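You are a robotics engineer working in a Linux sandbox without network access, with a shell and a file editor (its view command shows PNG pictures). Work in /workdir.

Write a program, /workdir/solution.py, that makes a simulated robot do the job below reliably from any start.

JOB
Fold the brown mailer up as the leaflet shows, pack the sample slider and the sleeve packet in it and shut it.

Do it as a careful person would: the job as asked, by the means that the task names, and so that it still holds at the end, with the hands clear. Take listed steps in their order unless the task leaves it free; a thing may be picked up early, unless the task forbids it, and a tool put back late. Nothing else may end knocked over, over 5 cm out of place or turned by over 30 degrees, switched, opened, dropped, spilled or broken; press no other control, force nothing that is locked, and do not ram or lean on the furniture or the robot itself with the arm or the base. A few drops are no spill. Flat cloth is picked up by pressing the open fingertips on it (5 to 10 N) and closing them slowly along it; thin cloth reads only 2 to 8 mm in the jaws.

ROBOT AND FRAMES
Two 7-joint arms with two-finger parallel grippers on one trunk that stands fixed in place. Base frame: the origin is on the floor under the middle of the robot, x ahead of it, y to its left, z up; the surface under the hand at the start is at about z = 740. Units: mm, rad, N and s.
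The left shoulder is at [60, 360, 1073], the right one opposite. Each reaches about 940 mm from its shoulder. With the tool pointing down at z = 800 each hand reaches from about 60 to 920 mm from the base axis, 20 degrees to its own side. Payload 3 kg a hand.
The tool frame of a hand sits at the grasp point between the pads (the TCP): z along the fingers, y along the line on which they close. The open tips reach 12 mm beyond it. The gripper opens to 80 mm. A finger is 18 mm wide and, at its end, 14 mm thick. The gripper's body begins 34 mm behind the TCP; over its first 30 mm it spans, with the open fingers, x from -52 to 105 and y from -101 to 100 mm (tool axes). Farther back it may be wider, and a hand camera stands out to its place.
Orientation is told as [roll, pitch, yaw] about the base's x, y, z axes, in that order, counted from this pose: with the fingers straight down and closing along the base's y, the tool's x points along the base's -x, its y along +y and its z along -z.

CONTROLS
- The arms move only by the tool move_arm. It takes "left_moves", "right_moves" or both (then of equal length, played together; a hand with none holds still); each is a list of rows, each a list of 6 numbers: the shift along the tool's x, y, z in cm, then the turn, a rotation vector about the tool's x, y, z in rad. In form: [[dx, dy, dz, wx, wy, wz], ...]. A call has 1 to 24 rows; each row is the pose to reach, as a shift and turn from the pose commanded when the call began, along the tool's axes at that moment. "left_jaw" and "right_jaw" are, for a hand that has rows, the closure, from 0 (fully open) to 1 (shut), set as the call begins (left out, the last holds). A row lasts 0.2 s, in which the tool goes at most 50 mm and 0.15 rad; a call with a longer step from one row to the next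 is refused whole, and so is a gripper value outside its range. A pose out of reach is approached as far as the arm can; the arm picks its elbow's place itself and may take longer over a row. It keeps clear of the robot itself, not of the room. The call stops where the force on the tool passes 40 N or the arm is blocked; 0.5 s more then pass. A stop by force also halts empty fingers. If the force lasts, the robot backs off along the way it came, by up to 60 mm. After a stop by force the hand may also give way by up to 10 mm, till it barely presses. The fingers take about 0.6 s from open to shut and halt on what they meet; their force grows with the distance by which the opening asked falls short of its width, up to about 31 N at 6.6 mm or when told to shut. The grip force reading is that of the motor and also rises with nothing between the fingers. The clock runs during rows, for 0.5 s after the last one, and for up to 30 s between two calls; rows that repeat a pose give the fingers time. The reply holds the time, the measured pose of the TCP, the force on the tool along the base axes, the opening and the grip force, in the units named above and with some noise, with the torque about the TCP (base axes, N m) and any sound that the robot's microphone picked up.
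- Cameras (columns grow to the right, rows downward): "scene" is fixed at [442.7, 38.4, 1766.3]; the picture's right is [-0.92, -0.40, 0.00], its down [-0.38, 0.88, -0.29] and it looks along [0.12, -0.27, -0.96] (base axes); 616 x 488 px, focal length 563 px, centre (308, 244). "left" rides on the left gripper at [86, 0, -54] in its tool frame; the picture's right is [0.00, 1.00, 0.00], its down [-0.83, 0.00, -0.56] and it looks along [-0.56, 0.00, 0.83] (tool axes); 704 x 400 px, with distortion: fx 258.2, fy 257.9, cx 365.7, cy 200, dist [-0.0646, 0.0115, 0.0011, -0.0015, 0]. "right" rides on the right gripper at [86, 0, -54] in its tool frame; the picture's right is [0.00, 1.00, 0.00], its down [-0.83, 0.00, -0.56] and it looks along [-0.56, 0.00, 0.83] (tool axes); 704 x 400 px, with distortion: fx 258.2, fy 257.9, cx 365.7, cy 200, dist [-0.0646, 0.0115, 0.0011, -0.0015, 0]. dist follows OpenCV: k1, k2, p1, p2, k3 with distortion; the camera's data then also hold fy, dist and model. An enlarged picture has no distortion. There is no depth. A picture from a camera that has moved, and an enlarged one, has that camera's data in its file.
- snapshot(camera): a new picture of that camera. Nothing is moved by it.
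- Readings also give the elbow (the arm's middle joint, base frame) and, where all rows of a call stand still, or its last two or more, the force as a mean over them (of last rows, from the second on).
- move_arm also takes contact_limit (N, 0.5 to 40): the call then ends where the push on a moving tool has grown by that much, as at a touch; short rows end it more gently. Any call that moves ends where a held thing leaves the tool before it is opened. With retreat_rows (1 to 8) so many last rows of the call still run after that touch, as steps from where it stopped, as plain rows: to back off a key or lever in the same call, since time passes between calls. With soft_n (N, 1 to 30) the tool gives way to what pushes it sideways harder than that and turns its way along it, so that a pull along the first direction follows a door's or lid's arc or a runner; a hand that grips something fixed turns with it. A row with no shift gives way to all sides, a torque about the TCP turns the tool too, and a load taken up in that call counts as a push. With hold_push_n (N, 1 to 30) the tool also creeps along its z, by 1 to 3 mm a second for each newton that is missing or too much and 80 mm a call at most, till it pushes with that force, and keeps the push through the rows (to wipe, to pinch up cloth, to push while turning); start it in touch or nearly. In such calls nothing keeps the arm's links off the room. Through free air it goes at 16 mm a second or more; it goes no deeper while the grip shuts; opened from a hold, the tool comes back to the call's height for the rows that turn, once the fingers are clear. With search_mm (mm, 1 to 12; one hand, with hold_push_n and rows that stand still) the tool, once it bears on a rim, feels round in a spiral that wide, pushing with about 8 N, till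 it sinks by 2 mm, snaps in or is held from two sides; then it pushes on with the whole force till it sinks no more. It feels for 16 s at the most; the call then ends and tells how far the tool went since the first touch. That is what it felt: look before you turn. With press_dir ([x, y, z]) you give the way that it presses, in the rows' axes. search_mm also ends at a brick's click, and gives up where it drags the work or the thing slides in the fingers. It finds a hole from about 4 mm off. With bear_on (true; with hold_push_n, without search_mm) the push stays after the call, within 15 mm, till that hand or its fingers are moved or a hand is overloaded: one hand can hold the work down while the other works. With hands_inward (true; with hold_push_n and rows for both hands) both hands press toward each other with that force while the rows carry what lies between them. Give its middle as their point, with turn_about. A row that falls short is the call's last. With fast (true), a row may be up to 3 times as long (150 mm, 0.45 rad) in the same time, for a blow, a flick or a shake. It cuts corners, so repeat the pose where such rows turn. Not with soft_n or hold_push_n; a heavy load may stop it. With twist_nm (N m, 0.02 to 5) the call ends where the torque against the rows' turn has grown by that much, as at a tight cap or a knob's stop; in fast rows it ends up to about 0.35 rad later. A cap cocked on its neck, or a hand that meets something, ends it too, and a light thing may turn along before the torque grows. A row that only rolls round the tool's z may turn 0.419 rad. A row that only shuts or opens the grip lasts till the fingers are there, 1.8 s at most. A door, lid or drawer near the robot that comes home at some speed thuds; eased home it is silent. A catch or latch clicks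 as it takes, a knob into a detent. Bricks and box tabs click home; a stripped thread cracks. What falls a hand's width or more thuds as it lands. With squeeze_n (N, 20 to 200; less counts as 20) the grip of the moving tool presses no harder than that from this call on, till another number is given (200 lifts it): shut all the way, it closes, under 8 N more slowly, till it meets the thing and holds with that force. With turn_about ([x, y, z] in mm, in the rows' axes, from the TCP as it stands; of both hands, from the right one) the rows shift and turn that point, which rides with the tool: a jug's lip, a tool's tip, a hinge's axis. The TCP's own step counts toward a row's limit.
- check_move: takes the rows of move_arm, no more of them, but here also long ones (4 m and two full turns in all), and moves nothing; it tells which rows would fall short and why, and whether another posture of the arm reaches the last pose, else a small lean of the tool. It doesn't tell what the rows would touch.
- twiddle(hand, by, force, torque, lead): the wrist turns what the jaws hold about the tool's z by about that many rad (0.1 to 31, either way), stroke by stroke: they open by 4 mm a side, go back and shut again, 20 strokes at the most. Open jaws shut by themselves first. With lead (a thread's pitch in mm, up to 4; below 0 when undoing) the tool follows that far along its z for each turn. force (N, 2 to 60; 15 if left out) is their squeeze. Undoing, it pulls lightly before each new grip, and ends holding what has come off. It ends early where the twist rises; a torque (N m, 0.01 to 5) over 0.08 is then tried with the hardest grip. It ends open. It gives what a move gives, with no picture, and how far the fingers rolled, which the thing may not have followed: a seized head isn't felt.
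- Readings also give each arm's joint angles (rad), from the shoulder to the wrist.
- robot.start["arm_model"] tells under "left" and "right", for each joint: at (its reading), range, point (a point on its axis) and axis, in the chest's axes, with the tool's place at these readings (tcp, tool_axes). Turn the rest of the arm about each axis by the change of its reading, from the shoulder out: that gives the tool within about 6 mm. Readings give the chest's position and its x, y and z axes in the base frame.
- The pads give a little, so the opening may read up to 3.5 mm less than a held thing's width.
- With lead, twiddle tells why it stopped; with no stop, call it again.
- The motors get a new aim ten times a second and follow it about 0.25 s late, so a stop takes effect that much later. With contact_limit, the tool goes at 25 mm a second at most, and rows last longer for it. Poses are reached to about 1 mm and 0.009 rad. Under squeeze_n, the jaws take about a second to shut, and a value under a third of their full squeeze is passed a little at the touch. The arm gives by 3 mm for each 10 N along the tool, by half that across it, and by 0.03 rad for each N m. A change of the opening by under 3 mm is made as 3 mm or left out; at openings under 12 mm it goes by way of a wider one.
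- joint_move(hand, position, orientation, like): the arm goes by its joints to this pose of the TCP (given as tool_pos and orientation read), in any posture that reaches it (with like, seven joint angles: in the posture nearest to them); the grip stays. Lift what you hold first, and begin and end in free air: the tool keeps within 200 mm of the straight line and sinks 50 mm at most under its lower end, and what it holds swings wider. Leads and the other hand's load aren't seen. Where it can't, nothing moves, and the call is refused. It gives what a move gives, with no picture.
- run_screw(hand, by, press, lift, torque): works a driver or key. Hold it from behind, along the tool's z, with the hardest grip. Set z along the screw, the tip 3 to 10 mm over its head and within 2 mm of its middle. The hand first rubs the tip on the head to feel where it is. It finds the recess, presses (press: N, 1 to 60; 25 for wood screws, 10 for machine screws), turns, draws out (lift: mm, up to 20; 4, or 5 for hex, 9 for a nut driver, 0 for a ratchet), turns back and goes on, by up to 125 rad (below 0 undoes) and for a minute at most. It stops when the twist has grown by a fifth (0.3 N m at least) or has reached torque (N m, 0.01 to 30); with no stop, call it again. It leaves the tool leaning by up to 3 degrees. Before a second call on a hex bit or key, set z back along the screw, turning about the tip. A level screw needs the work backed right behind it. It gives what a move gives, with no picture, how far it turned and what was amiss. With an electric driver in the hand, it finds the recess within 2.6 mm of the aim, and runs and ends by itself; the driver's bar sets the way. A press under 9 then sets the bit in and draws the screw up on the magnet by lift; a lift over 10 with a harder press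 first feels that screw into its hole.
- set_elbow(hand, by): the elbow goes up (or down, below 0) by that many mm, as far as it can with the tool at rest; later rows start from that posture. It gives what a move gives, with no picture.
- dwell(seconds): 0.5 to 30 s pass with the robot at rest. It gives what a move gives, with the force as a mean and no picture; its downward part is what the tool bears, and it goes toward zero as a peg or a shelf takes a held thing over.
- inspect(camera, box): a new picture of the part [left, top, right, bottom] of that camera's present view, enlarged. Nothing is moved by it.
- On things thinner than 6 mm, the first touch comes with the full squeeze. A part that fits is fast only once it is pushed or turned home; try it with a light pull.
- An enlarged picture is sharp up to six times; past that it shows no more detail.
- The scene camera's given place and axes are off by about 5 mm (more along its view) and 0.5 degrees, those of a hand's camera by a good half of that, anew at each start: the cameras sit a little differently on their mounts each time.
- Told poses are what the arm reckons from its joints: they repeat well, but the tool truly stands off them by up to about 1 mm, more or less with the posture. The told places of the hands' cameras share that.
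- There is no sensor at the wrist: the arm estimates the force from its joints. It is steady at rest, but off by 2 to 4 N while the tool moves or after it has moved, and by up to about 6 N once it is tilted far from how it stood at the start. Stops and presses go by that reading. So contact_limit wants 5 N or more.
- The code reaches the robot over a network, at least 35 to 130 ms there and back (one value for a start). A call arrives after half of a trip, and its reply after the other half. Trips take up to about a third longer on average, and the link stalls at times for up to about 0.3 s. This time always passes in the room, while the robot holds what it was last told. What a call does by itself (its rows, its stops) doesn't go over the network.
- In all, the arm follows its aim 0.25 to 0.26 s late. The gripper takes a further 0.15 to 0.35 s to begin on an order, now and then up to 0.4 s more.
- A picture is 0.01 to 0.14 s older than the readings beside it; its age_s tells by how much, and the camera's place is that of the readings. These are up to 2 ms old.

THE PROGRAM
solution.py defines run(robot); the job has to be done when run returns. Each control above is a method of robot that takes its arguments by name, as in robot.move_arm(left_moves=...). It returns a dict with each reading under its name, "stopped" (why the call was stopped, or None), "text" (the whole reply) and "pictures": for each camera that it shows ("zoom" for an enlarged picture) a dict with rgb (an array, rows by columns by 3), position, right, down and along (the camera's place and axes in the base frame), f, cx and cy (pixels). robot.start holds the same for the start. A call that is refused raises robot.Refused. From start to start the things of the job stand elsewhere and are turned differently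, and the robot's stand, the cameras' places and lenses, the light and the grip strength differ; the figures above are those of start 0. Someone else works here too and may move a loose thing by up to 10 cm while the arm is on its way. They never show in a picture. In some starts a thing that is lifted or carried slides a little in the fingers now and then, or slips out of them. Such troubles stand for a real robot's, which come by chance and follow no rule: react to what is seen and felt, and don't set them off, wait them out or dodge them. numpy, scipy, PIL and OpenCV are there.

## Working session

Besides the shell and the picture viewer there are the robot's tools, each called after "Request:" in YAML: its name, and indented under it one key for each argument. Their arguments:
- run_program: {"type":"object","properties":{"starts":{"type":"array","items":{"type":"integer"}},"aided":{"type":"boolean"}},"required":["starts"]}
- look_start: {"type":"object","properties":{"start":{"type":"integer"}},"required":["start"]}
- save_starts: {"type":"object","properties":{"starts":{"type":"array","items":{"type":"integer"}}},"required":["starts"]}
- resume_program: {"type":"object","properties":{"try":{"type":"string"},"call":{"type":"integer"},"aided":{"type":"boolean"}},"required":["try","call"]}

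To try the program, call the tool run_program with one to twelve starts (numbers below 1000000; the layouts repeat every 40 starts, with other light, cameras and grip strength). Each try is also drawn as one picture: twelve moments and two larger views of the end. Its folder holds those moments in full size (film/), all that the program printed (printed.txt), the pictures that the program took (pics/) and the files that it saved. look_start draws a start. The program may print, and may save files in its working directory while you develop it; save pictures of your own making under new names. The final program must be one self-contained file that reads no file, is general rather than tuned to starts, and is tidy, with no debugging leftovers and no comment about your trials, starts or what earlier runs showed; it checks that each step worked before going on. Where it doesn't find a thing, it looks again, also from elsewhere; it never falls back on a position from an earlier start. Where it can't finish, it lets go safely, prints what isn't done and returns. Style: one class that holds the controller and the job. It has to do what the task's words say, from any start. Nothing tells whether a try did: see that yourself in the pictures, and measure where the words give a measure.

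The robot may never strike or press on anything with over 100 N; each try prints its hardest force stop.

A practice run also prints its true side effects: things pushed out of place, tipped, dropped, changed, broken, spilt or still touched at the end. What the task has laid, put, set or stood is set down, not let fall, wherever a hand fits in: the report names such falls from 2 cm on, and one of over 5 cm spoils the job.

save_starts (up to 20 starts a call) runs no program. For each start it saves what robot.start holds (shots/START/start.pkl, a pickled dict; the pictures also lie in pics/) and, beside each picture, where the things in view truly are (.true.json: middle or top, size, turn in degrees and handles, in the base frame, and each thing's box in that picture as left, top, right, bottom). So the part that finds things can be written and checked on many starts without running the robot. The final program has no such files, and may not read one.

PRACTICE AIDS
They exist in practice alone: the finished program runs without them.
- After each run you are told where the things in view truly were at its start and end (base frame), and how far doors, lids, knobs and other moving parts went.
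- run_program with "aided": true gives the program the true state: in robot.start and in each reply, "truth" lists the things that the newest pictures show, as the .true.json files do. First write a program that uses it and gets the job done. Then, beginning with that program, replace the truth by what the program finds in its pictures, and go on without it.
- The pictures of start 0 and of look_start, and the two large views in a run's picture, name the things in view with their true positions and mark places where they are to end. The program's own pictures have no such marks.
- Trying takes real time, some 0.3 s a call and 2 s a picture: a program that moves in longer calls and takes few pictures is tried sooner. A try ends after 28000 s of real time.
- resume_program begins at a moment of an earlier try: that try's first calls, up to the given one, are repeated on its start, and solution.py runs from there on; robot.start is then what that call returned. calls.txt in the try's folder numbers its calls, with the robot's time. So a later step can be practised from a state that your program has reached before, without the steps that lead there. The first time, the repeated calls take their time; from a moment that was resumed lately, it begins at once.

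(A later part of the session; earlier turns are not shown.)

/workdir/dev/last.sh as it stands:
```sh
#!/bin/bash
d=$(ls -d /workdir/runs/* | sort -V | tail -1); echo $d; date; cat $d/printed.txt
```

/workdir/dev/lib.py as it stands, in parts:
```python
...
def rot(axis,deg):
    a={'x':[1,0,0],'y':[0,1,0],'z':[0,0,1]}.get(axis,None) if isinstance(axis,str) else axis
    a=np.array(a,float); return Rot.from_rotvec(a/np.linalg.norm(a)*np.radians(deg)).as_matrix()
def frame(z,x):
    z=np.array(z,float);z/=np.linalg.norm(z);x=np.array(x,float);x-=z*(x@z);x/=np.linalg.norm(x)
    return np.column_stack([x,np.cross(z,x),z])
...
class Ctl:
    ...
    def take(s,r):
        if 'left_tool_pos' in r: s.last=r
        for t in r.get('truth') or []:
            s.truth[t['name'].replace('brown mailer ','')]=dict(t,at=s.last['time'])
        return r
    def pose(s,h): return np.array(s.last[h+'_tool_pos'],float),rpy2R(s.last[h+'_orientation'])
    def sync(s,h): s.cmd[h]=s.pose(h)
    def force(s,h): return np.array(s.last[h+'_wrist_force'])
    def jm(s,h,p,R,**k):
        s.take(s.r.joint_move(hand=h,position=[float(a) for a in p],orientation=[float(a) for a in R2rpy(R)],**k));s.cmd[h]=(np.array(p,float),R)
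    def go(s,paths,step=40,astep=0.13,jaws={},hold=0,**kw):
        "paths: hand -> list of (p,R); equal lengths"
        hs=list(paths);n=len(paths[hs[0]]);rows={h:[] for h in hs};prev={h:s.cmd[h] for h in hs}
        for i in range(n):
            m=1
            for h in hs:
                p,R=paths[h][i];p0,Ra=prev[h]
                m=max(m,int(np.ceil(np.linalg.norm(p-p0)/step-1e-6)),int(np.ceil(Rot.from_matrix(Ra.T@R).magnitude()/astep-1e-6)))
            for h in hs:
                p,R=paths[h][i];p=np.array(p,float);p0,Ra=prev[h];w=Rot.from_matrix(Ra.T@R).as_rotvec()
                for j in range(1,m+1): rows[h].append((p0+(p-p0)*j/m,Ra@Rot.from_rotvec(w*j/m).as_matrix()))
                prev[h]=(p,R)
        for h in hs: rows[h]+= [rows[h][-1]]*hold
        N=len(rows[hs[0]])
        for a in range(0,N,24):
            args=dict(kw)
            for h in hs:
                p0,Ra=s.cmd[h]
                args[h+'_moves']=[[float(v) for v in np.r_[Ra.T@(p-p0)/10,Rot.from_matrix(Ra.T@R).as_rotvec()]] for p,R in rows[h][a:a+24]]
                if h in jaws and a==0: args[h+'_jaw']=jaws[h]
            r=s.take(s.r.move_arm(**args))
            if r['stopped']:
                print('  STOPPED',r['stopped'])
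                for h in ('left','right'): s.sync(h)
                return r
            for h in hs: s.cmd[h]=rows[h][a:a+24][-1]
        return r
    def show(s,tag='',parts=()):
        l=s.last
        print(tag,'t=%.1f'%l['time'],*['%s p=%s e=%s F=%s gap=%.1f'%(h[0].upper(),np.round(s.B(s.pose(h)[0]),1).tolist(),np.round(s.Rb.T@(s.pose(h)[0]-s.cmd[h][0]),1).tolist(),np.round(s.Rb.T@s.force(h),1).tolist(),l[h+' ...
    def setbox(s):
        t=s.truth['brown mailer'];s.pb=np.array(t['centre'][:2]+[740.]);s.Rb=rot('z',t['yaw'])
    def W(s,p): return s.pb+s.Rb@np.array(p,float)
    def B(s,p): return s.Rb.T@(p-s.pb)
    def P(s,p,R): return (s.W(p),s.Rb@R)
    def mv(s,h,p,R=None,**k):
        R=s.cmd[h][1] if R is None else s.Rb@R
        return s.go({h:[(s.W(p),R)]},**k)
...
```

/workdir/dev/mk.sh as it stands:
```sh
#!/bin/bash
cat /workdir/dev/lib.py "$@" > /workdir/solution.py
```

Request:
run_program:
  starts: [3]
  aided: true

```text
start 3: the program ran to its end; ended at 192 s after 42 calls; force stops 0; side effects: sample box back is still touched; picture: runs/010_start3/film.png
truly, at the start (base frame, mm): brown mailer middle [489.0, -90.0, 741.0], turned -85.0 degrees; sample slider middle [486.0, 279.0, 749.0], turned 120.0 degrees; brown mailer inside top [493.0, -90.0, 743.0], turned -85.0 degrees; sleeve packet middle [628.0, -354.0, 749.0], turned -131.0 degrees; brown mailer right wall top middle [503.0, -249.0, 741.0], turned to 0.0 degrees (shut 90.0, open 0.0); brown mailer right outer wall middle [500.0, -215.0, 741.0], turned to -0.0 degrees (shut 90.0, open 0.0); brown mailer right inner wall middle [506.0, -283.0, 741.0], turned to 0.0 degrees (shut 90.0, open 0.0); brown mailer right front ear middle [415.0, -210.0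, 741.0], turned to -0.0 degrees (shut 90.0, open 0.0); brown mailer left back ear middle [564.0, 30.0, 741.0], turned to 0.0 degrees (shut 90.0, open 0.0); brown mailer left lid wing middle [650.0, 29.0, 741.0], turned to 0.0 degrees (shut 90.0, open 0.0); brown mailer left inner wall middle [473.0, 103.0, 741.0], turned to 0.0 degrees (shut 90.0, open 0.0); brown mailer left wall top middle [476.0, 69.0, 741.0], turned to 0.0 degrees (shut 90.0, open 0.0); brown mailer right back ear middle [583.0, -196.0, 741.0], turned to 0.0 degrees (shut 90.0, open 0.0); brown mailer left outer wall middle [479.0, 35.0, 741.0], turned to -0.0 degrees (shut 90.0, open 0.0); brown mailer front wall middle [404.0, -97.0, 741.0], turned to 0.0 degrees (shut 90.0, open 0.0); brown mailer back wall middle [575.0, -83.0, 741.0], turned to -0.0 degrees (shut 90.0, open 0.0)
truly, at the end (base frame, mm): brown mailer middle [492.0, -92.0, 741.0], turned -85.0 degrees; sample slider middle [486.0, 279.0, 749.0], turned 120.0 degrees; brown mailer inside top [496.0, -92.0, 743.0], turned -85.0 degrees; sleeve packet middle [628.0, -354.0, 749.0], turned -131.0 degrees; brown mailer back wall middle [577.0, -84.0, 741.0], turned to -0.0 degrees (shut 90.0, open 0.0); brown mailer lid middle [661.0, -77.0, 741.0], turned to 0.0 degrees (shut 90.0, open 0.0); brown mailer front wall middle [407.0, -100.0, 742.0], turned to 0.4 degrees (shut 90.0, open 0.0); brown mailer left back ear middle [565.0, 29.0, 742.0], turned to 0.1 degrees (shut 90.0, open 0.0); brown mailer right back ear middle [586.0, -198.0, 742.0], turned to 0.1 degrees (shut 90.0, open 0.0); brown mailer right front ear middle [418.0, -213.0, 742.0], turned to -0.0 degrees (shut 90.0, open 0.0); brown mailer left lid wing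 middle [651.0, 28.0, 742.0], turned to 0.1 degrees (shut 90.0, open 0.0); brown mailer right lid wing middle [670.0, -181.0, 742.0], turned to 0.1 degrees (shut 90.0, open 0.0); brown mailer right outer wall middle [503.0, -216.0, 742.0], turned to 0.0 degrees (shut 90.0, open 0.0); brown mailer left outer wall middle [481.0, 33.0, 742.0], turned to 0.0 degrees (shut 90.0, open 0.0); brown mailer tuck flap middle [741.0, -69.0, 742.0], turned to -0.0 degrees (shut 90.0, open 0.0); brown mailer left front ear middle [398.0, 14.0, 742.0], turned to -0.0 degrees (shut 90.0, open 0.0)
truly, parts that move: brown mailer right wall top turns from 90 (shut) to 0 (open) degrees: 0 at the start, 0 to 0 on the way, -0 at the end; brown mailer right outer wall turns from 90 (shut) to 0 (open) degrees: -0 at the start, -0 to -0 on the way, 0 at the end; brown mailer right inner wall turns from 90 (shut) to 0 (open) degrees: 0 at the start, 0 to 0 on the way, 0 at the end; brown mailer right front ear turns from 90 (shut) to 0 (open) degrees: -0 at the start, -0 to -0 on the way, -0 at the end; brown mailer left back ear turns from 90 (shut) to 0 (open) degrees: 0 at the start, 0 to 0.1 on the way, 0.1 at the end; brown mailer left lid wing turns from 90 (shut) to 0 (open) degrees: 0 at the start, 0 to 0.1 on the way, 0.1 at the end; brown mailer left inner wall turns from 90 (shut) to 0 (open) degrees: 0 at the start, 0 to 0 on the way, -0 at the end; brown mailer left wall top turns from 90 (shut) to 0 (open) degrees: 0 at the start, 0 to 0 on the way, -0 at the end
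 1.0] gap=0.0 {'front wall': 0.5}
top 120 t=80.3 L p=[0.8, 96.0, 17.1] e=[0.8, 1.0, 7.1] F=[-4.5, -4.0, 13.8] gap=79.9 R p=[29.9, -42.2, 55.4] e=[-0.1, -4.9, -3.4] F=[-0.2, -0.9, 0.0] gap=0.0 {'front wall': 0.5}
  off t=83.8 L p=[0.9, 96.0, 17.1] e=[0.9, 1.0, 7.1] F=[-4.1, -4.0, 13.6] gap=79.9 R p=[29.9, -112.5, 46.3] e=[-0.1, -4.4, -2.8] F=[-0.9, 2.4, 1.0] gap=0.0 {'front wall': 0.5}
  5s t=89.4 L p=[0.9, 96.1, 17.1] e=[0.9, 1.1, 7.1] F=[-4.2, -3.7, 13.9] gap=79.9 R p=[29.9, -112.5, 46.3] e=[-0.1, -4.4, -2.8] F=[-1.0, 2.5, 1.3] gap=0.0 {'front wall': 0.5}
top 135 t=93.9 L p=[0.9, 96.1, 17.1] e=[0.9, 1.1, 7.1] F=[-3.9, -3.6, 13.7] gap=79.9 R p=[30.0, -31.4, 48.2] e=[-0.0, -5.1, -2.6] F=[-0.2, -1.0, 0.4] gap=0.0 {'front wall': 0.5}
  off t=97.1 L p=[0.9, 96.1, 17.1] e=[0.9, 1.1, 7.1] F=[-3.9, -3.7, 13.5] gap=79.9 R p=[30.1, -100.7, 56.2] e=[0.1, -5.3, -2.8] F=[-2.8, 2.1, 1.1] gap=0.0 {'front wall': 0.5}
  5s t=102.7 L p=[1.0, 96.1, 17.1] e=[1.0, 1.1, 7.1] F=[-3.7, -3.7, 13.3] gap=79.9 R p=[30.1, -100.7, 56.2] e=[0.1, -5.3, -2.8] F=[-2.7, 2.0, 1.2] gap=0.0 {'front wall': 0.5}
top 150 t=107.2 L p=[1.0, 96.1, 17.1] e=[1.0, 1.1, 7.1] F=[-3.4, -3.8, 13.4] gap=79.9 R p=[29.4, -32.3, 47.5] e=[-0.6, -14.6, 7.2] F=[0.5, 0.7, -0.7] gap=0.0 {'front wall': 0.5}
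  off t=110.2 L p=[1.0, 96.2, 17.1] e=[1.0, 1.2, 7.1] F=[-3.5, -3.5, 13.4] gap=79.9 R p=[30.3, -94.9, 72.7] e=[0.3, -14.3, 7.5] F=[-1.2, 2.6, 0.7] gap=0.0 {'front wall': 0.5}
  5s t=115.7 L p=[1.0, 96.2, 17.1] e=[1.0, 1.2, 7.1] F=[-3.5, -3.7, 13.2] gap=79.9 R p=[30.3, -94.8, 72.7] e=[0.3, -14.2, 7.5] F=[-1.3, 2.8, 0.7] gap=0.0 {'front wall': 0.5}
top 165 t=122.0 L p=[1.1, 96.0, 17.3] e=[1.1, 1.0, 7.3] F=[-3.6, -3.3, 13.0] gap=79.9 R p=[30.3, -32.0, 45.3] e=[0.3, -19.8, 17.4] F=[0.8, 0.4, 2.1] gap=0.0 {'front wall': 0.5}
  off t=124.8 L p=[1.1, 96.0, 17.3] e=[1.1, 1.0, 7.3] F=[-3.3, -3.2, 13.2] gap=79.9 R p=[30.3, -84.3, 84.7] e=[0.3, -19.8, 17.4] F=[0.1, 2.2, -0.5] gap=0.0 {'front wall': 0.5}
  5s t=130.4 L p=[1.1, 96.0, 17.3] e=[1.1, 1.0, 7.3] F=[-3.3, -3.2, 13.2] gap=79.9 R p=[30.2, -84.3, 84.7] e=[0.2, -19.8, 17.4] F=[-0.1, 2.1, -0.5] gap=0.0 {'front wall': 0.4}
  30s t=160.9 L p=[1.2, 96.1, 17.3] e=[1.2, 1.1, 7.3] F=[-2.9, -2.9, 12.8] gap=79.9 R p=[30.2, -84.3, 84.7] e=[0.2, -19.8, 17.4] F=[0.1, 2.2, -0.6] gap=0.0 {'front wall': 0.4}
  60s t=191.5 L p=[1.3, 96.2, 17.3] e=[1.3, 1.2, 7.3] F=[-2.7, -2.5, 12.6] gap=79.9 R p=[30.2, -84.3, 84.7] e=[0.2, -19.8, 17.4] F=[-0.1, 2.0, -0.4] gap=0.0 {'front wall': 0.4}
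```

```bash
/workdir/dev/last.sh | sed 's/gap=[0-9.]* //g' | cut -c1-220 | head -24
```

```text
/workdir/runs/010_start3
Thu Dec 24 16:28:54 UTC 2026
press t=10.2 L p=[0.4, 5.8, 17.1] e=[0.4, 0.8, 7.1] F=[-3.5, -4.9, 17.1] R p=[30.0, -135.5, 20.0] e=[0.0, -0.5, 0.0] F=[-0.9, 2.4, 0.2] {}
push t=12.9 L p=[0.8, 6.8, 17.0] e=[0.8, 1.8, 7.0] F=[-1.3, -2.1, 14.6] R p=[30.0, -123.7, 13.1] e=[0.0, -1.4, 0.1] F=[0.6, -4.2, 1.6] {'front wall': 0.0}
a10 t=14.2 L p=[1.0, 7.0, 17.0] e=[1.0, 2.0, 7.0] F=[-0.6, -1.0, 14.6] R p=[29.6, -121.3, 21.2] e=[-0.4, 0.3, -0.1] F=[0.0, 0.1, 0.5] {'front wall': 0.5}
a20 t=15.6 L p=[1.0, 7.0, 17.0] e=[1.0, 2.0, 7.0] F=[-0.6, -1.1, 14.3] R p=[29.9, -119.7, 29.2] e=[-0.1, -0.4, -0.1] F=[-0.2, 1.3, -0.4] {'front wall': 0.5}
a30 t=16.9 L p=[1.0, 7.0, 17.0] e=[1.0, 2.0, 7.0] F=[-0.4, -1.0, 14.8] R p=[29.3, -117.7, 38.3] e=[-0.7, 0.0, 0.1] F=[-0.9, 0.9, -0.9] {'front wall': 0.5}
a45 t=18.7 L p=[1.0, 7.0, 17.0] e=[1.0, 2.0, 7.0] F=[-0.1, -0.8, 14.1] R p=[30.1, -107.8, 49.4] e=[0.1, 0.3, 0.3] F=[0.7, 0.5, 0.2] {'front wall': 0.5}
a60 t=20.5 L p=[1.0, 7.0, 17.0] e=[1.0, 2.0, 7.0] F=[-0.1, -1.0, 14.6] R p=[29.7, -100.4, 56.1] e=[-0.3, -4.9, -2.9] F=[0.7, 0.7, -0.5] {'front wall': 0.5}
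off t=24.2 L p=[1.0, 7.0, 17.0] e=[1.0, 2.0, 7.0] F=[-0.3, -1.1, 14.5] R p=[30.0, -144.5, 21.7] e=[0.0, -4.5, -3.3] F=[-0.6, 3.0, 0.4] {'front wall': 0.5}
off t=34.8 L p=[1.1, 7.0, 17.0] e=[1.1, 2.0, 7.0] F=[0.0, -1.0, 14.5] R p=[30.1, -144.5, 21.7] e=[0.1, -4.5, -3.3] F=[-0.7, 3.1, 0.5] {'front wall': 0.5}
moved t=38.7 L p=[0.4, 95.7, 17.1] e=[0.4, 0.7, 7.1] F=[-5.7, -4.8, 14.3] R p=[30.1, -144.6, 21.7] e=[0.1, -4.6, -3.3] F=[0.3, 2.7, 0.5] {'front wall': 0.5}
top 75 t=41.6 L p=[0.5, 95.8, 17.1] e=[0.5, 0.8, 7.1] F=[-5.5, -4.8, 14.1] R p=[29.9, -85.1, 62.4] e=[-0.1, -4.6, -2.8] F=[0.1, 0.2, 0.2] {'front wall': 0.5}
  off t=44.4 L p=[0.5, 95.8, 17.1] e=[0.5, 0.8, 7.1] F=[-5.5, -4.4, 13.9] R p=[30.2, -129.5, 18.5] e=[0.2, -4.9, -3.3] F=[-0.9, 1.6, 1.9] {'front wall': 0.5}
  5s t=50.0 L p=[0.6, 95.8, 17.1] e=[0.6, 0.8, 7.1] F=[-5.2, -4.7, 14.0] R p=[30.2, -129.5, 18.5] e=[0.2, -4.9, -3.3] F=[-1.0, 1.6, 1.9] {'front wall': 0.5}
top 90 t=53.9 L p=[0.6, 95.8, 17.1] e=[0.6, 0.8, 7.1] F=[-5.0, -4.5, 14.0] R p=[30.2, -69.5, 64.1] e=[0.2, -5.0, -3.2] F=[-1.2, -1.6, 0.0] {'front wall': 0.5}
  off t=57.5 L p=[0.7, 95.9, 17.1] e=[0.7, 0.9, 7.1] F=[-5.0, -4.2, 13.9] R p=[29.9, -128.5, 23.1] e=[-0.1, -4.9, -3.0] F=[-0.3, 1.7, 0.3] {'front wall': 0.5}
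  5s t=63.0 L p=[0.7, 95.9, 17.1] e=[0.7, 0.9, 7.1] F=[-4.8, -4.5, 13.9] R p=[29.9, -128.4, 23.1] e=[-0.1, -4.8, -3.0] F=[-0.1, 1.9, 0.3] {'front wall': 0.5}
top 105 t=67.0 L p=[0.7, 95.9, 17.1] e=[0.7, 0.9, 7.1] F=[-4.6, -4.3, 13.8] R p=[30.2, -55.0, 60.3] e=[0.2, -5.1, -3.3] F=[-1.0, 0.2, 0.3] {'front wall': 0.5}
  off t=70.6 L p=[0.8, 96.0, 17.1] e=[0.8, 1.0, 7.1] F=[-4.6, -4.1, 13.8] R p=[30.2, -122.2, 34.6] e=[0.2, -4.5, -3.5] F=[-0.7, 1.9, 1.0] {'front wall': 0.5}
  5s t=76.1 L p=[0.8, 96.0, 17.1] e=[0.8, 1.0, 7.1] F=[-4.3, -4.0, 13.8] R p=[30.2, -122.2, 34.7] e=[0.2, -4.5, -3.4] F=[-0.6, 1.8, 1.0] {'front wall': 0.5}
top 120 t=80.3 L p=[0.8, 96.0, 17.1] e=[0.8, 1.0, 7.1] F=[-4.5, -4.0, 13.8] R p=[29.9, -42.2, 55.4] e=[-0.1, -4.9, -3.4] F=[-0.2, -0.9, 0.0] {'front wall': 0.5}
  off t=83.8 L p=[0.9, 96.0, 17.1] e=[0.9, 1.0, 7.1] F=[-4.1, -4.0, 13.6] R p=[29.9, -112.5, 46.3] e=[-0.1, -4.4, -2.8] F=[-0.9, 2.4, 1.0] {'front wall': 0.5}
  5s t=89.4 L p=[0.9, 96.1, 17.1] e=[0.9, 1.1, 7.1] F=[-4.2, -3.7, 13.9] R p=[29.9, -112.5, 46.3] e=[-0.1, -4.4, -2.8] F=[-1.0, 2.5, 1.3] {'front wall': 0.5}
```

```bash
cd /workdir; python3 - <<'EOF'
s=open('dev/lib.py').read()
s=s.replace("""            if r['stopped']:
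                print('  STOPPED',r['stopped'])
""","""            notes=[l for l in r['text'].split('\\n') if not l.startswith(('left_','right_','time','chest','left joints','right joints'))]
            if notes: print('  NOTE',notes)
            if r['stopped']:
""")
s=s.replace("""            for h in hs: s.cmd[h]=rows[h][a:a+24][-1]
""","""            for h in hs: s.cmd[h]=rows[h][a:a+24][-1]
            if any('short' in l for l in notes):
                for h in hs: s.sync(h)
""")
s=s.replace("""'%s p=%s e=%s F=%s gap=%.1f'""","""'%s %s e%s F%s g%.0f'""")
open('dev/lib.py','w').write(s)
EOF
cat > dev/e2.py <<'EOF'
def run(robot):
    c=Ctl(robot);c.setbox()
    FW=['front wall']
    RR=rot('x',4)@frame([0,0,-1],[1,0,0])
    RL=frame([0.15,0,-1],[-1,0,0]) 
    c.jm('left',c.W([-75,0,120]),c.Rb@RL)
    c.jm('right',c.W([70,-85,120]),c.Rb@RR)
    # tip edge of the pad on the -y side
    s=np.sign(-RR[1,1]);tip=RR@np.array([0,40*s,12.3]);print(tip)
    def at(y,z): return np.array([70,y,z])-tip
    c.go({'left':[c.P([-75,0,25],RL)],'right':[c.P(at(-122,10),RR)]},jaws={'left':0,'right':0})
    c.mv('left',[-75,0,9],step=3,hold=2);c.show('press')
    c.mv('right',at(-122,1.4),hold=1,step=3);c.show('down')
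    def pt(a,push,r=62.3):
        t=np.radians(a);r=r-push
        return at(-54-r*np.cos(t)-1.5*np.sin(t),1.4+r*np.sin(t)-min(a,40)*0.1)
    c.mv('right',pt(0,2),hold=2,step=2);c.show(f'push',FW)
    for a in (3,6,10,20,30,45,60):
        c.mv('right',pt(a,2 if a<25 else 0),hold=1,step=3);c.show(f'a{a}',FW)
    c.go({'right':[c.P(pt(a,-2),RR) for a in (50,40,30,20)]+[c.P(at(-130,15),RR)]},step=5,hold=2);c.show('off',FW)
    c.take(robot.dwell(seconds=10));c.show('off',FW)
    robot.snapshot(camera='right');robot.snapshot(camera='scene')
EOF
dev/mk.sh dev/e2.py
```

```text
(no output)
```

Request:
run_program:
  starts: [3]
  aided: true

```text
start 3: the program ran to its end; ended at 36 s after 17 calls; force stops 0; side effects: sample box is still touched; sample box front is still touched; picture: runs/011_start3/film.png
truly, at the start (base frame, mm): brown mailer middle [489.0, -90.0, 741.0], turned -85.0 degrees; sample slider middle [486.0, 279.0, 749.0], turned 120.0 degrees; brown mailer inside top [493.0, -90.0, 743.0], turned -85.0 degrees; sleeve packet middle [628.0, -354.0, 749.0], turned -131.0 degrees; brown mailer right wall top middle [503.0, -249.0, 741.0], turned to 0.0 degrees (shut 90.0, open 0.0); brown mailer right outer wall middle [500.0, -215.0, 741.0], turned to -0.0 degrees (shut 90.0, open 0.0); brown mailer right inner wall middle [506.0, -283.0, 741.0], turned to 0.0 degrees (shut 90.0, open 0.0); brown mailer right front ear middle [415.0, -210.0, 741.0], turned to -0.0 degrees (shut 90.0, open 0.0); brown mailer left back ear middle [564.0, 30.0, 741.0], turned to 0.0 degrees (shut 90.0, open 0.0); brown mailer left lid wing middle [650.0, 29.0, 741.0], turned to 0.0 degrees (shut 90.0, open 0.0); brown mailer left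 inner wall middle [473.0, 103.0, 741.0], turned to 0.0 degrees (shut 90.0, open 0.0); brown mailer left wall top middle [476.0, 69.0, 741.0], turned to 0.0 degrees (shut 90.0, open 0.0); brown mailer right back ear middle [583.0, -196.0, 741.0], turned to 0.0 degrees (shut 90.0, open 0.0); brown mailer left outer wall middle [479.0, 35.0, 741.0], turned to -0.0 degrees (shut 90.0, open 0.0); brown mailer front wall middle [404.0, -97.0, 741.0], turned to 0.0 degrees (shut 90.0, open 0.0); brown mailer back wall middle [575.0, -83.0, 741.0], turned to -0.0 degrees (shut 90.0, open 0.0)
truly, at the end (base frame, mm): brown mailer middle [490.0, -91.0, 741.0], turned -85.0 degrees; sample slider middle [486.0, 279.0, 749.0], turned 120.0 degrees; brown mailer inside top [494.0, -90.0, 743.0], turned -85.0 degrees; sleeve packet middle [628.0, -354.0, 749.0], turned -131.0 degrees; brown mailer left outer wall middle [480.0, 34.0, 741.0], turned to 0.0 degrees (shut 90.0, open 0.0); brown mailer right front ear middle [416.0, -211.0, 742.0], turned to -0.0 degrees (shut 90.0, open 0.0); brown mailer front wall middle [405.0, -98.0, 742.0], turned to 1.0 degrees (shut 90.0, open 0.0); brown mailer left wall top middle [477.0, 69.0, 742.0], turned to -0.0 degrees (shut 90.0, open 0.0); brown mailer left front ear middle [397.0, 15.0, 742.0], turned to 0.0 degrees (shut 90.0, open 0.0); brown mailer left back ear middle [564.0, 30.0, 742.0], turned to 0.0 degrees (shut 90.0, open 0.0); brown mailer right outer wall middle [501.0, -215.0, 742.0], turned to -0.0 degrees (shut 90.0, open 0.0); brown mailer back wall middle [576.0, -83.0, 742.0], turned to 0.0 degrees (shut 90.0, open 0.0); brown mailer left inner wall middle [474.0, 103.0, 742.0], turned to -0.0 degrees (shut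 90.0, open 0.0); brown mailer right wall top middle [504.0, -250.0, 742.0], turned to -0.0 degrees (shut 90.0, open 0.0); brown mailer right inner wall middle [507.0, -284.0, 742.0], turned to -0.0 degrees (shut 90.0, open 0.0); brown mailer left lid wing middle [650.0, 29.0, 741.0], turned to 0.0 degrees (shut 90.0, open 0.0)
truly, parts that move: brown mailer right wall top turns from 90 (shut) to 0 (open) degrees: 0 at the start, 0 to 0 on the way, -0 at the end; brown mailer right outer wall turns from 90 (shut) to 0 (open) degrees: -0 at the start, -0 to -0 on the way, -0 at the end; brown mailer right inner wall turns from 90 (shut) to 0 (open) degrees: 0 at the start, 0 to 0 on the way, -0 at the end; brown mailer right front ear turns from 90 (shut) to 0 (open) degrees: -0 at the start, -0 to -0 on the way, -0 at the end; brown mailer left back ear turns from 90 (shut) to 0 (open) degrees: 0 at the start, 0 to 0 on the way, 0 at the end; brown mailer left lid wing turns from 90 (shut) to 0 (open) degrees: 0 at the start, 0 to 0 on the way, 0 at the end; brown mailer left inner wall turns from 90 (shut) to 0 (open) degrees: 0 at the start, 0 to 0 on the way, -0 at the end; brown mailer left wall top turns from 90 (shut) to 0 (open) degrees: 0 at the start, 0 to 0 on the way, -0 at the end
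[  0.         -39.04455738 -15.06029677]
press t=7.9 L [-74.7, 0.0, 16.3] e[0.3, 0.0, 7.3] F[-4.1, -5.0, 17.1] g80 R [69.9, -83.4, 25.3] e[-0.1, -0.5, 0.2] F[0.0, 1.6, 0.0] g80 {}
down t=9.3 L [-74.7, 0.1, 16.4] e[0.3, 0.1, 7.4] F[-4.0, -5.1, 16.9] g80 R [70.0, -83.0, 16.5] e[0.0, -0.1, 0.0] F[-0.5, 1.4, 1.2] g80 {}
push t=11.1 L [-74.4, 0.4, 16.4] e[0.6, 0.4, 7.4] F[-3.1, -4.2, 16.6] g80 R [70.2, -76.5, 16.4] e[0.2, -1.3, -0.1] F[0.6, -2.8, 0.5] g80 {'front wall': 0.3}
a3 t=12.0 L [-74.3, 0.5, 16.4] e[0.7, 0.5, 7.4] F[-3.0, -3.6, 17.1] g80 R [70.2, -75.4, 19.6] e[0.2, -0.2, 0.3] F[-1.0, 1.4, -1.3] g80 {'front wall': 1.1}
a6 t=13.0 L [-74.3, 0.5, 16.4] e[0.7, 0.5, 7.4] F[-2.7, -3.7, 17.0] g80 R [70.1, -74.8, 22.3] e[0.1, 0.3, 0.1] F[1.0, -0.5, -1.6] g80 {'front wall': 1.0}
a10 t=14.1 L [-74.6, 0.4, 16.2] e[0.4, 0.4, 7.2] F[-2.8, -3.9, 17.0] g80 R [70.2, -74.4, 26.5] e[0.2, 0.2, 0.6] F[0.1, -0.4, 0.0] g80 {'front wall': 1.0}
a20 t=15.7 L [-74.5, 0.4, 16.2] e[0.5, 0.4, 7.2] F[-2.7, -3.4, 17.1] g80 R [70.3, -72.2, 35.1] e[0.3, -0.1, 0.0] F[-0.1, 2.0, -0.2] g80 {'front wall': 1.0}
a30 t=17.3 L [-74.5, 0.4, 16.2] e[0.5, 0.4, 7.2] F[-2.1, -3.3, 16.4] g80 R [69.9, -70.2, 45.1] e[-0.1, -0.5, 0.5] F[-1.0, 1.9, 0.3] g80 {'front wall': 1.0}
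a45 t=19.2 L [-74.5, 0.4, 16.2] e[0.5, 0.4, 7.2] F[-2.6, -3.8, 17.3] g80 R [69.8, -60.3, 56.3] e[-0.2, -0.2, -0.2] F[0.4, 1.2, -0.1] g80 {'front wall': 1.0}
a60 t=21.2 L [-74.4, 0.5, 16.2] e[0.6, 0.5, 7.2] F[-2.2, -3.0, 16.7] g80 R [70.2, -48.0, 66.1] e[0.2, -0.6, -0.3] F[-1.7, -0.3, 0.9] g80 {'front wall': 1.0}
off t=25.4 L [-74.4, 0.5, 16.2] e[0.6, 0.5, 7.2] F[-2.3, -3.2, 16.8] g80 R [69.8, -91.0, 30.1] e[-0.2, -0.1, 0.0] F[-1.3, 2.9, 0.4] g80 {'front wall': 1.0}
off t=35.9 L [-74.3, 0.6, 16.2] e[0.7, 0.6, 7.2] F[-2.0, -3.0, 16.9] g80 R [69.8, -91.0, 30.2] e[-0.2, -0.1, 0.1] F[-1.3, 3.0, 0.3] g80 {'front wall': 1.0}
```

View /workdir/runs/011_start3/film.png

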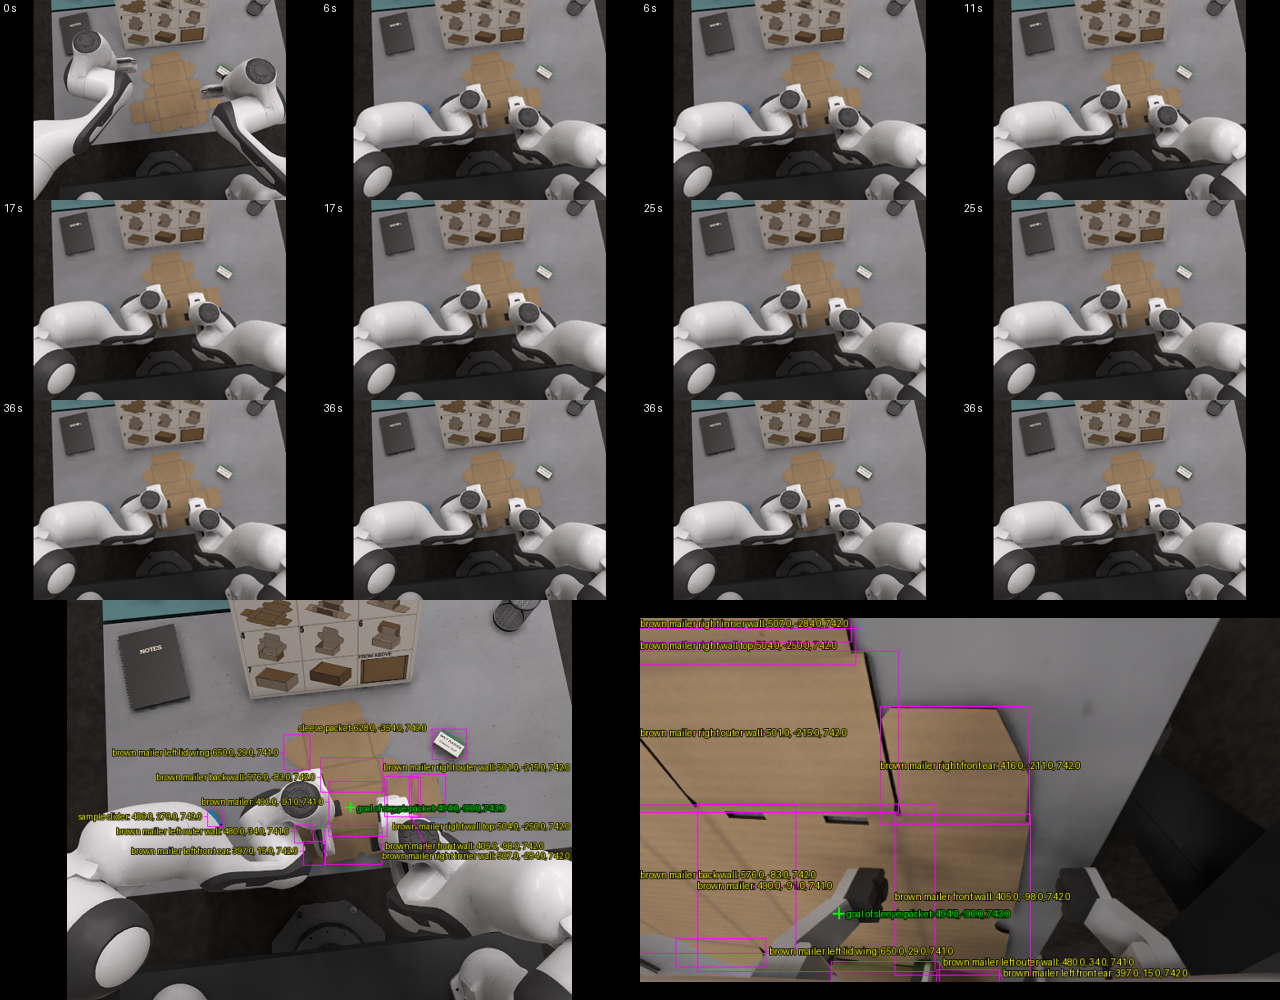

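```bash
cd /workdir; cat > dev/e2.py <<'EOF'
def run(robot):
    c=Ctl(robot);c.setbox()
    FW=['front wall']
    RL=frame([0.0,-0.25,-1],[0,1,0]) 
    c.jm('left',c.W([-20,20,120]),c.Rb@RL)
    R=frame([0,0,-1],[0,-1,0])
    c.jm('right',c.W([50,-150,120]),c.Rb@R)
    c.go({'left':[c.P([-20,20,25],RL)]},jaws={'left':0})
    def test(name,R,tip,jaw,zs,pushes):
        tip=R@np.array(tip)
        def at(y,z): return np.array([50,y,z])-tip
        c.mv('right',at(-135,40),R,jaws={'right':jaw},hold=2)
        c.mv('right',at(-128,6));c.mv('right',at(-128,-1),step=2,hold=2)
        z0=c.B(c.pose('right')[0])[2]+tip[2];print(name,'table at',z0)
        c.mv('right',at(-128,3))
        for z in zs:
            for push in pushes:
                c.mv('left',[-20,20,20]);c.mv('left',[-20,20,6],step=3,hold=1)
                c.setbox2()
                c.mv('right',at(-122,z0+z),hold=1,step=3)
                c.mv('right',at(-116.3+push,z0+z),hold=1,step=2)
                y=c.B(c.pose('right')[0])+tip;F=c.Rb.T@c.force('right')
                A=[]
                for a in (2,5,12):
                    t=np.radians(a)
                    c.mv('right',at(-54-62.3*np.cos(t)+push,z0+z+62*np.sin(t)),step=1);A.append(c.truth['front wall']['now'])
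                print(name,'z',z,'push',push,'at',np.round(y,1),'F',np.round(F,1),A,np.round(c.Rb.T@c.force('right'),1))
                c.mv('right',at(-125,13))
    c.setbox2=c.setbox
    test('side',R,[-8.8,0,12.3],1,(0.1,0.6),(3,6))
    R=frame([0,0,-1],[1,0,0]);s=np.sign(R[1,1])
    test('outer',R,[0,13*s,12.3],1,(0.1,0.6),(3,6))
EOF
dev/mk.sh dev/e2.py
```

```text
(no output)
```

Request:
run_program:
  starts: [3]
  aided: true

```text
start 3: the program ran to its end; ended at 110 s after 75 calls; force stops 2, the hardest at 40 N; side effects: sample box is still touched; picture: runs/012_start3/film.png
truly, at the start (base frame, mm): brown mailer middle [489.0, -90.0, 741.0], turned -85.0 degrees; sample slider middle [486.0, 279.0, 749.0], turned 120.0 degrees; brown mailer inside top [493.0, -90.0, 743.0], turned -85.0 degrees; sleeve packet middle [628.0, -354.0, 749.0], turned -131.0 degrees; brown mailer right wall top middle [503.0, -249.0, 741.0], turned to 0.0 degrees (shut 90.0, open 0.0); brown mailer right outer wall middle [500.0, -215.0, 741.0], turned to -0.0 degrees (shut 90.0, open 0.0); brown mailer right inner wall middle [506.0, -283.0, 741.0], turned to 0.0 degrees (shut 90.0, open 0.0); brown mailer right front ear middle [415.0, -210.0, 741.0], turned to -0.0 degrees (shut 90.0, open 0.0); brown mailer left back ear middle [564.0, 30.0, 741.0], turned to 0.0 degrees (shut 90.0, open 0.0); brown mailer left lid wing middle [650.0, 29.0, 741.0], turned to 0.0 degrees (shut 90.0, open 0.0); brown mailer left inner wall middle [473.0, 103.0, 741.0], turned to 0.0 degrees (shut 90.0, open 0.0); brown mailer left wall top middle [476.0, 69.0, 741.0], turned to 0.0 degrees (shut 90.0, open 0.0); brown mailer right back ear middle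 [583.0, -196.0, 741.0], turned to 0.0 degrees (shut 90.0, open 0.0); brown mailer left outer wall middle [479.0, 35.0, 741.0], turned to -0.0 degrees (shut 90.0, open 0.0); brown mailer front wall middle [404.0, -97.0, 741.0], turned to 0.0 degrees (shut 90.0, open 0.0); brown mailer back wall middle [575.0, -83.0, 741.0], turned to -0.0 degrees (shut 90.0, open 0.0)
truly, at the end (base frame, mm): brown mailer middle [514.0, -96.0, 741.0], turned -81.0 degrees; sample slider middle [486.0, 279.0, 749.0], turned 120.0 degrees; brown mailer inside top [518.0, -96.0, 743.0], turned -81.0 degrees; sleeve packet middle [628.0, -354.0, 749.0], turned -131.0 degrees; brown mailer back wall middle [599.0, -84.0, 741.0], turned to 0.0 degrees (shut 90.0, open 0.0); brown mailer front wall middle [430.0, -109.0, 741.0], turned to 0.0 degrees (shut 90.0, open 0.0); brown mailer right front ear middle [448.0, -221.0, 742.0], turned to 0.0 degrees (shut 90.0, open 0.0); brown mailer left outer wall middle [495.0, 27.0, 742.0], turned to 0.4 degrees (shut 90.0, open 0.0); brown mailer left back ear middle [580.0, 29.0, 742.0], turned to 0.1 degrees (shut 90.0, open 0.0); brown mailer left front ear middle [414.0, 3.0, 742.0], turned to 0.4 degrees (shut 90.0, open 0.0); brown mailer left wall top middle [490.0, 62.0, 742.0], turned to -0.0 degrees (shut 90.0, open 0.0); brown mailer right outer wall middle [533.0, -220.0, 742.0], turned to 0.0 degrees (shut 90.0, open 0.0); brown mailer right back ear middle [614.0, -196.0, 742.0], turned to 0.0 degrees (shut 90.0, open 0.0); brown mailer lid middle [681.0, -71.0, 742.0], turned to -0.0 degrees (shut 90.0, open 0.0); brown mailer left inner wall middle [485.0, 96.0, 742.0], turned to -0.0 degrees (shut 90.0, open 0.0); brown mailer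 left lid wing middle [666.0, 33.0, 742.0], turned to 0.0 degrees (shut 90.0, open 0.0)
truly, parts that move: brown mailer right wall top turns from 90 (shut) to 0 (open) degrees: 0 at the start, 0 to 0 on the way, -0 at the end; brown mailer right outer wall turns from 90 (shut) to 0 (open) degrees: -0 at the start, -0 to 0.1 on the way, 0 at the end; brown mailer right inner wall turns from 90 (shut) to 0 (open) degrees: 0 at the start, 0 to 0 on the way, 0 at the end; brown mailer right front ear turns from 90 (shut) to 0 (open) degrees: -0 at the start, -0 to -0 on the way, 0 at the end; brown mailer left back ear turns from 90 (shut) to 0 (open) degrees: 0 at the start, 0 to 0.1 on the way, 0.1 at the end; brown mailer left lid wing turns from 90 (shut) to 0 (open) degrees: 0 at the start, 0 to 0 on the way, 0 at the end; brown mailer left inner wall turns from 90 (shut) to 0 (open) degrees: 0 at the start, 0 to 0 on the way, -0 at the end; brown mailer left wall top turns from 90 (shut) to 0 (open) degrees: 0 at the start, 0 to 0 on the way, -0 at the end
side table at 0.1999999999999975
side z 0.1 push 3 at [  50.1 -115.6    0.5] F [ 0.3 -3.8  0.9] [1.1, 3.4, 0.5] [0.2 0.6 0.9]
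side z 0.1 push 6 at [ 5.060e+01 -1.149e+02  1.000e-01] F [ 4.6 -9.   3.9] [1.0, 3.7, 9.6] [ 1.  -4.9 -1. ]
side z 0.6 push 3 at [  50.2 -116.1    0.9] F [ 0.7 -4.2  1.6] [1.5, 3.8, -0.0] [-0.9 -0.3 -1.8]
side z 0.6 push 6 at [  50.9 -114.6    0.5] F [  1.6 -10.7   3.4] [0.8, 3.9, 9.4] [ 2.1 -4.5 -3.2]
outer table at 0.1999999999999993
outer z 0.1 push 3 at [  50.5 -116.5    0.4] F [ 1.5 -6.2  1.5] [0.8, 3.7, 10.2] [ 0.9 -3.4 -3.1]
  NOTE ['stops so far: 1, the hardest at 40 N', 'stopped in row 7 (left hand): the force on the tool passed its limit at 40 N (the readings are from after the stop); the commanded pose is now the measured one']
  NOTE ['stops so far: 1, the hardest at 40 N']
  NOTE ['stops so far: 1, the hardest at 40 N']
  NOTE ['stops so far: 1, the hardest at 40 N']
outer z 0.1 push 6 at [  50.4 -113.2    0.9] F [-0.8  0.4  0.8] [0.4, 1.3, 1.3] [ 0.3  0.1 -1.9]
  NOTE ['stops so far: 1, the hardest at 40 N']
  NOTE ['stops so far: 1, the hardest at 40 N']
  NOTE ['stops so far: 2, the hardest at 40 N', 'stopped in row 4 (left hand): the force on the tool passed its limit at 40 N (the readings are from after the stop); the commanded pose is now the measured one']
  NOTE ['stops so far: 2, the hardest at 40 N']
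  NOTE ['stops so far: 2, the hardest at 40 N']
  NOTE ['stops so far: 2, the hardest at 40 N']
  NOTE ['stops so far: 2, the hardest at 40 N']
  NOTE ['stops so far: 2, the hardest at 40 N']
outer z 0.6 push 3 at [  49.5 -113.1    0.8] F [ 1.9 -1.   1.9] [0.4, 0.4, 0.4] [ 0.   0.8 -0.5]
  NOTE ['stops so far: 2, the hardest at 40 N']
  NOTE ['stops so far: 2, the hardest at 40 N']
  NOTE ['stops so far: 2, the hardest at 40 N']
  NOTE ['stops so far: 2, the hardest at 40 N']
  NOTE ['stops so far: 2, the hardest at 40 N']
  NOTE ['stops so far: 2, the hardest at 40 N']
  NOTE ['stops so far: 2, the hardest at 40 N']
  NOTE ['stops so far: 2, the hardest at 40 N']
outer z 0.6 push 6 at [  50.8 -114.     0.4] F [ 2.6 -8.8  2.3] [1.0, 3.6, 10.7] [ 2.2 -4.6 -3.3]
  NOTE ['stops so far: 2, the hardest at 40 N']
```

```bash
cd /workdir; sed -i "s/'left joints','right joints'))/'left joints','right joints','stops so far'))/" dev/lib.py; cat > dev/e2.py <<'EOF'
def run(robot):
    c=Ctl(robot);c.setbox()
    FW=['front wall']
    RR=frame([0,0,-1],[0,-1,0])
    RL=frame([0.0,-0.25,-1],[0,1,0]) 
    c.jm('left',c.W([-10,30,120]),c.Rb@RL)
    c.jm('right',c.W([30,-135,120]),c.Rb@RR)
    c.go({'left':[c.P([-10,30,22],RL)],'right':[c.P([30,-135,20],RR)]},jaws={'left':0,'right':1})
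    c.mv('left',[-10,30,8],step=2,hold=2);c.show('press')
    c.mv('right',[30,-130,12.8],hold=1,step=3)
    def pt(a,push,r=62.3):
        t=np.radians(a)
        if a<=90: return [30,-54-r*np.cos(t)-9-1.5*np.sin(t)+push,12.8+r*np.sin(t)-max(0,min(a,60)-25)*0.3]
        r=52
        return [30,-54-r*np.cos(t)-8-1.5*np.sin(t),13+r*np.sin(t)-1.5*np.cos(t)]
    c.mv('right',pt(0,6),hold=2,step=2);c.show(f'push',FW)
    for a in (5,10,20,30,45,60):
        c.mv('right',pt(a,np.interp(a,[15,45],[6,0])),hold=2,step=2);c.show(f'a{a}',FW)
    c.go({'right':[c.P(pt(a,-2),RR) for a in (50,40,30,20)]+[c.P([30,-140,25],RR)]},step=5,hold=2);c.show('off',FW)
    c.take(robot.dwell(seconds=10));c.show('off',FW)
    c.mv('left',[-10,30,30]);c.mv('left',[0,130,22]);c.mv('left',[0,130,11],step=2);c.show('moved',FW)
    for top in (75,90,105,120,135,150,165):
        a0=max(c.truth['front wall']['now']-10,10)
        A=np.linspace(a0,top,8)
        c.go({'right':[c.P(pt(a,0),RR) for a in A]},step=10,hold=2);c.show(f'top {top}',FW)
        A=np.linspace(top,max(10,top-75),8)
        c.go({'right':[c.P(pt(a,0),RR) for a in A]},step=10,hold=2);c.show(f'  off',FW)
        c.take(robot.dwell(seconds=5));c.show('  5s',FW)
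    c.take(robot.dwell(seconds=30));c.show('  30s',FW)
    c.take(robot.dwell(seconds=30));c.show('  60s',FW)
    robot.snapshot(camera='right');robot.snapshot(camera='scene')
EOF
dev/mk.sh dev/e2.py
```

```text
(no output)
```

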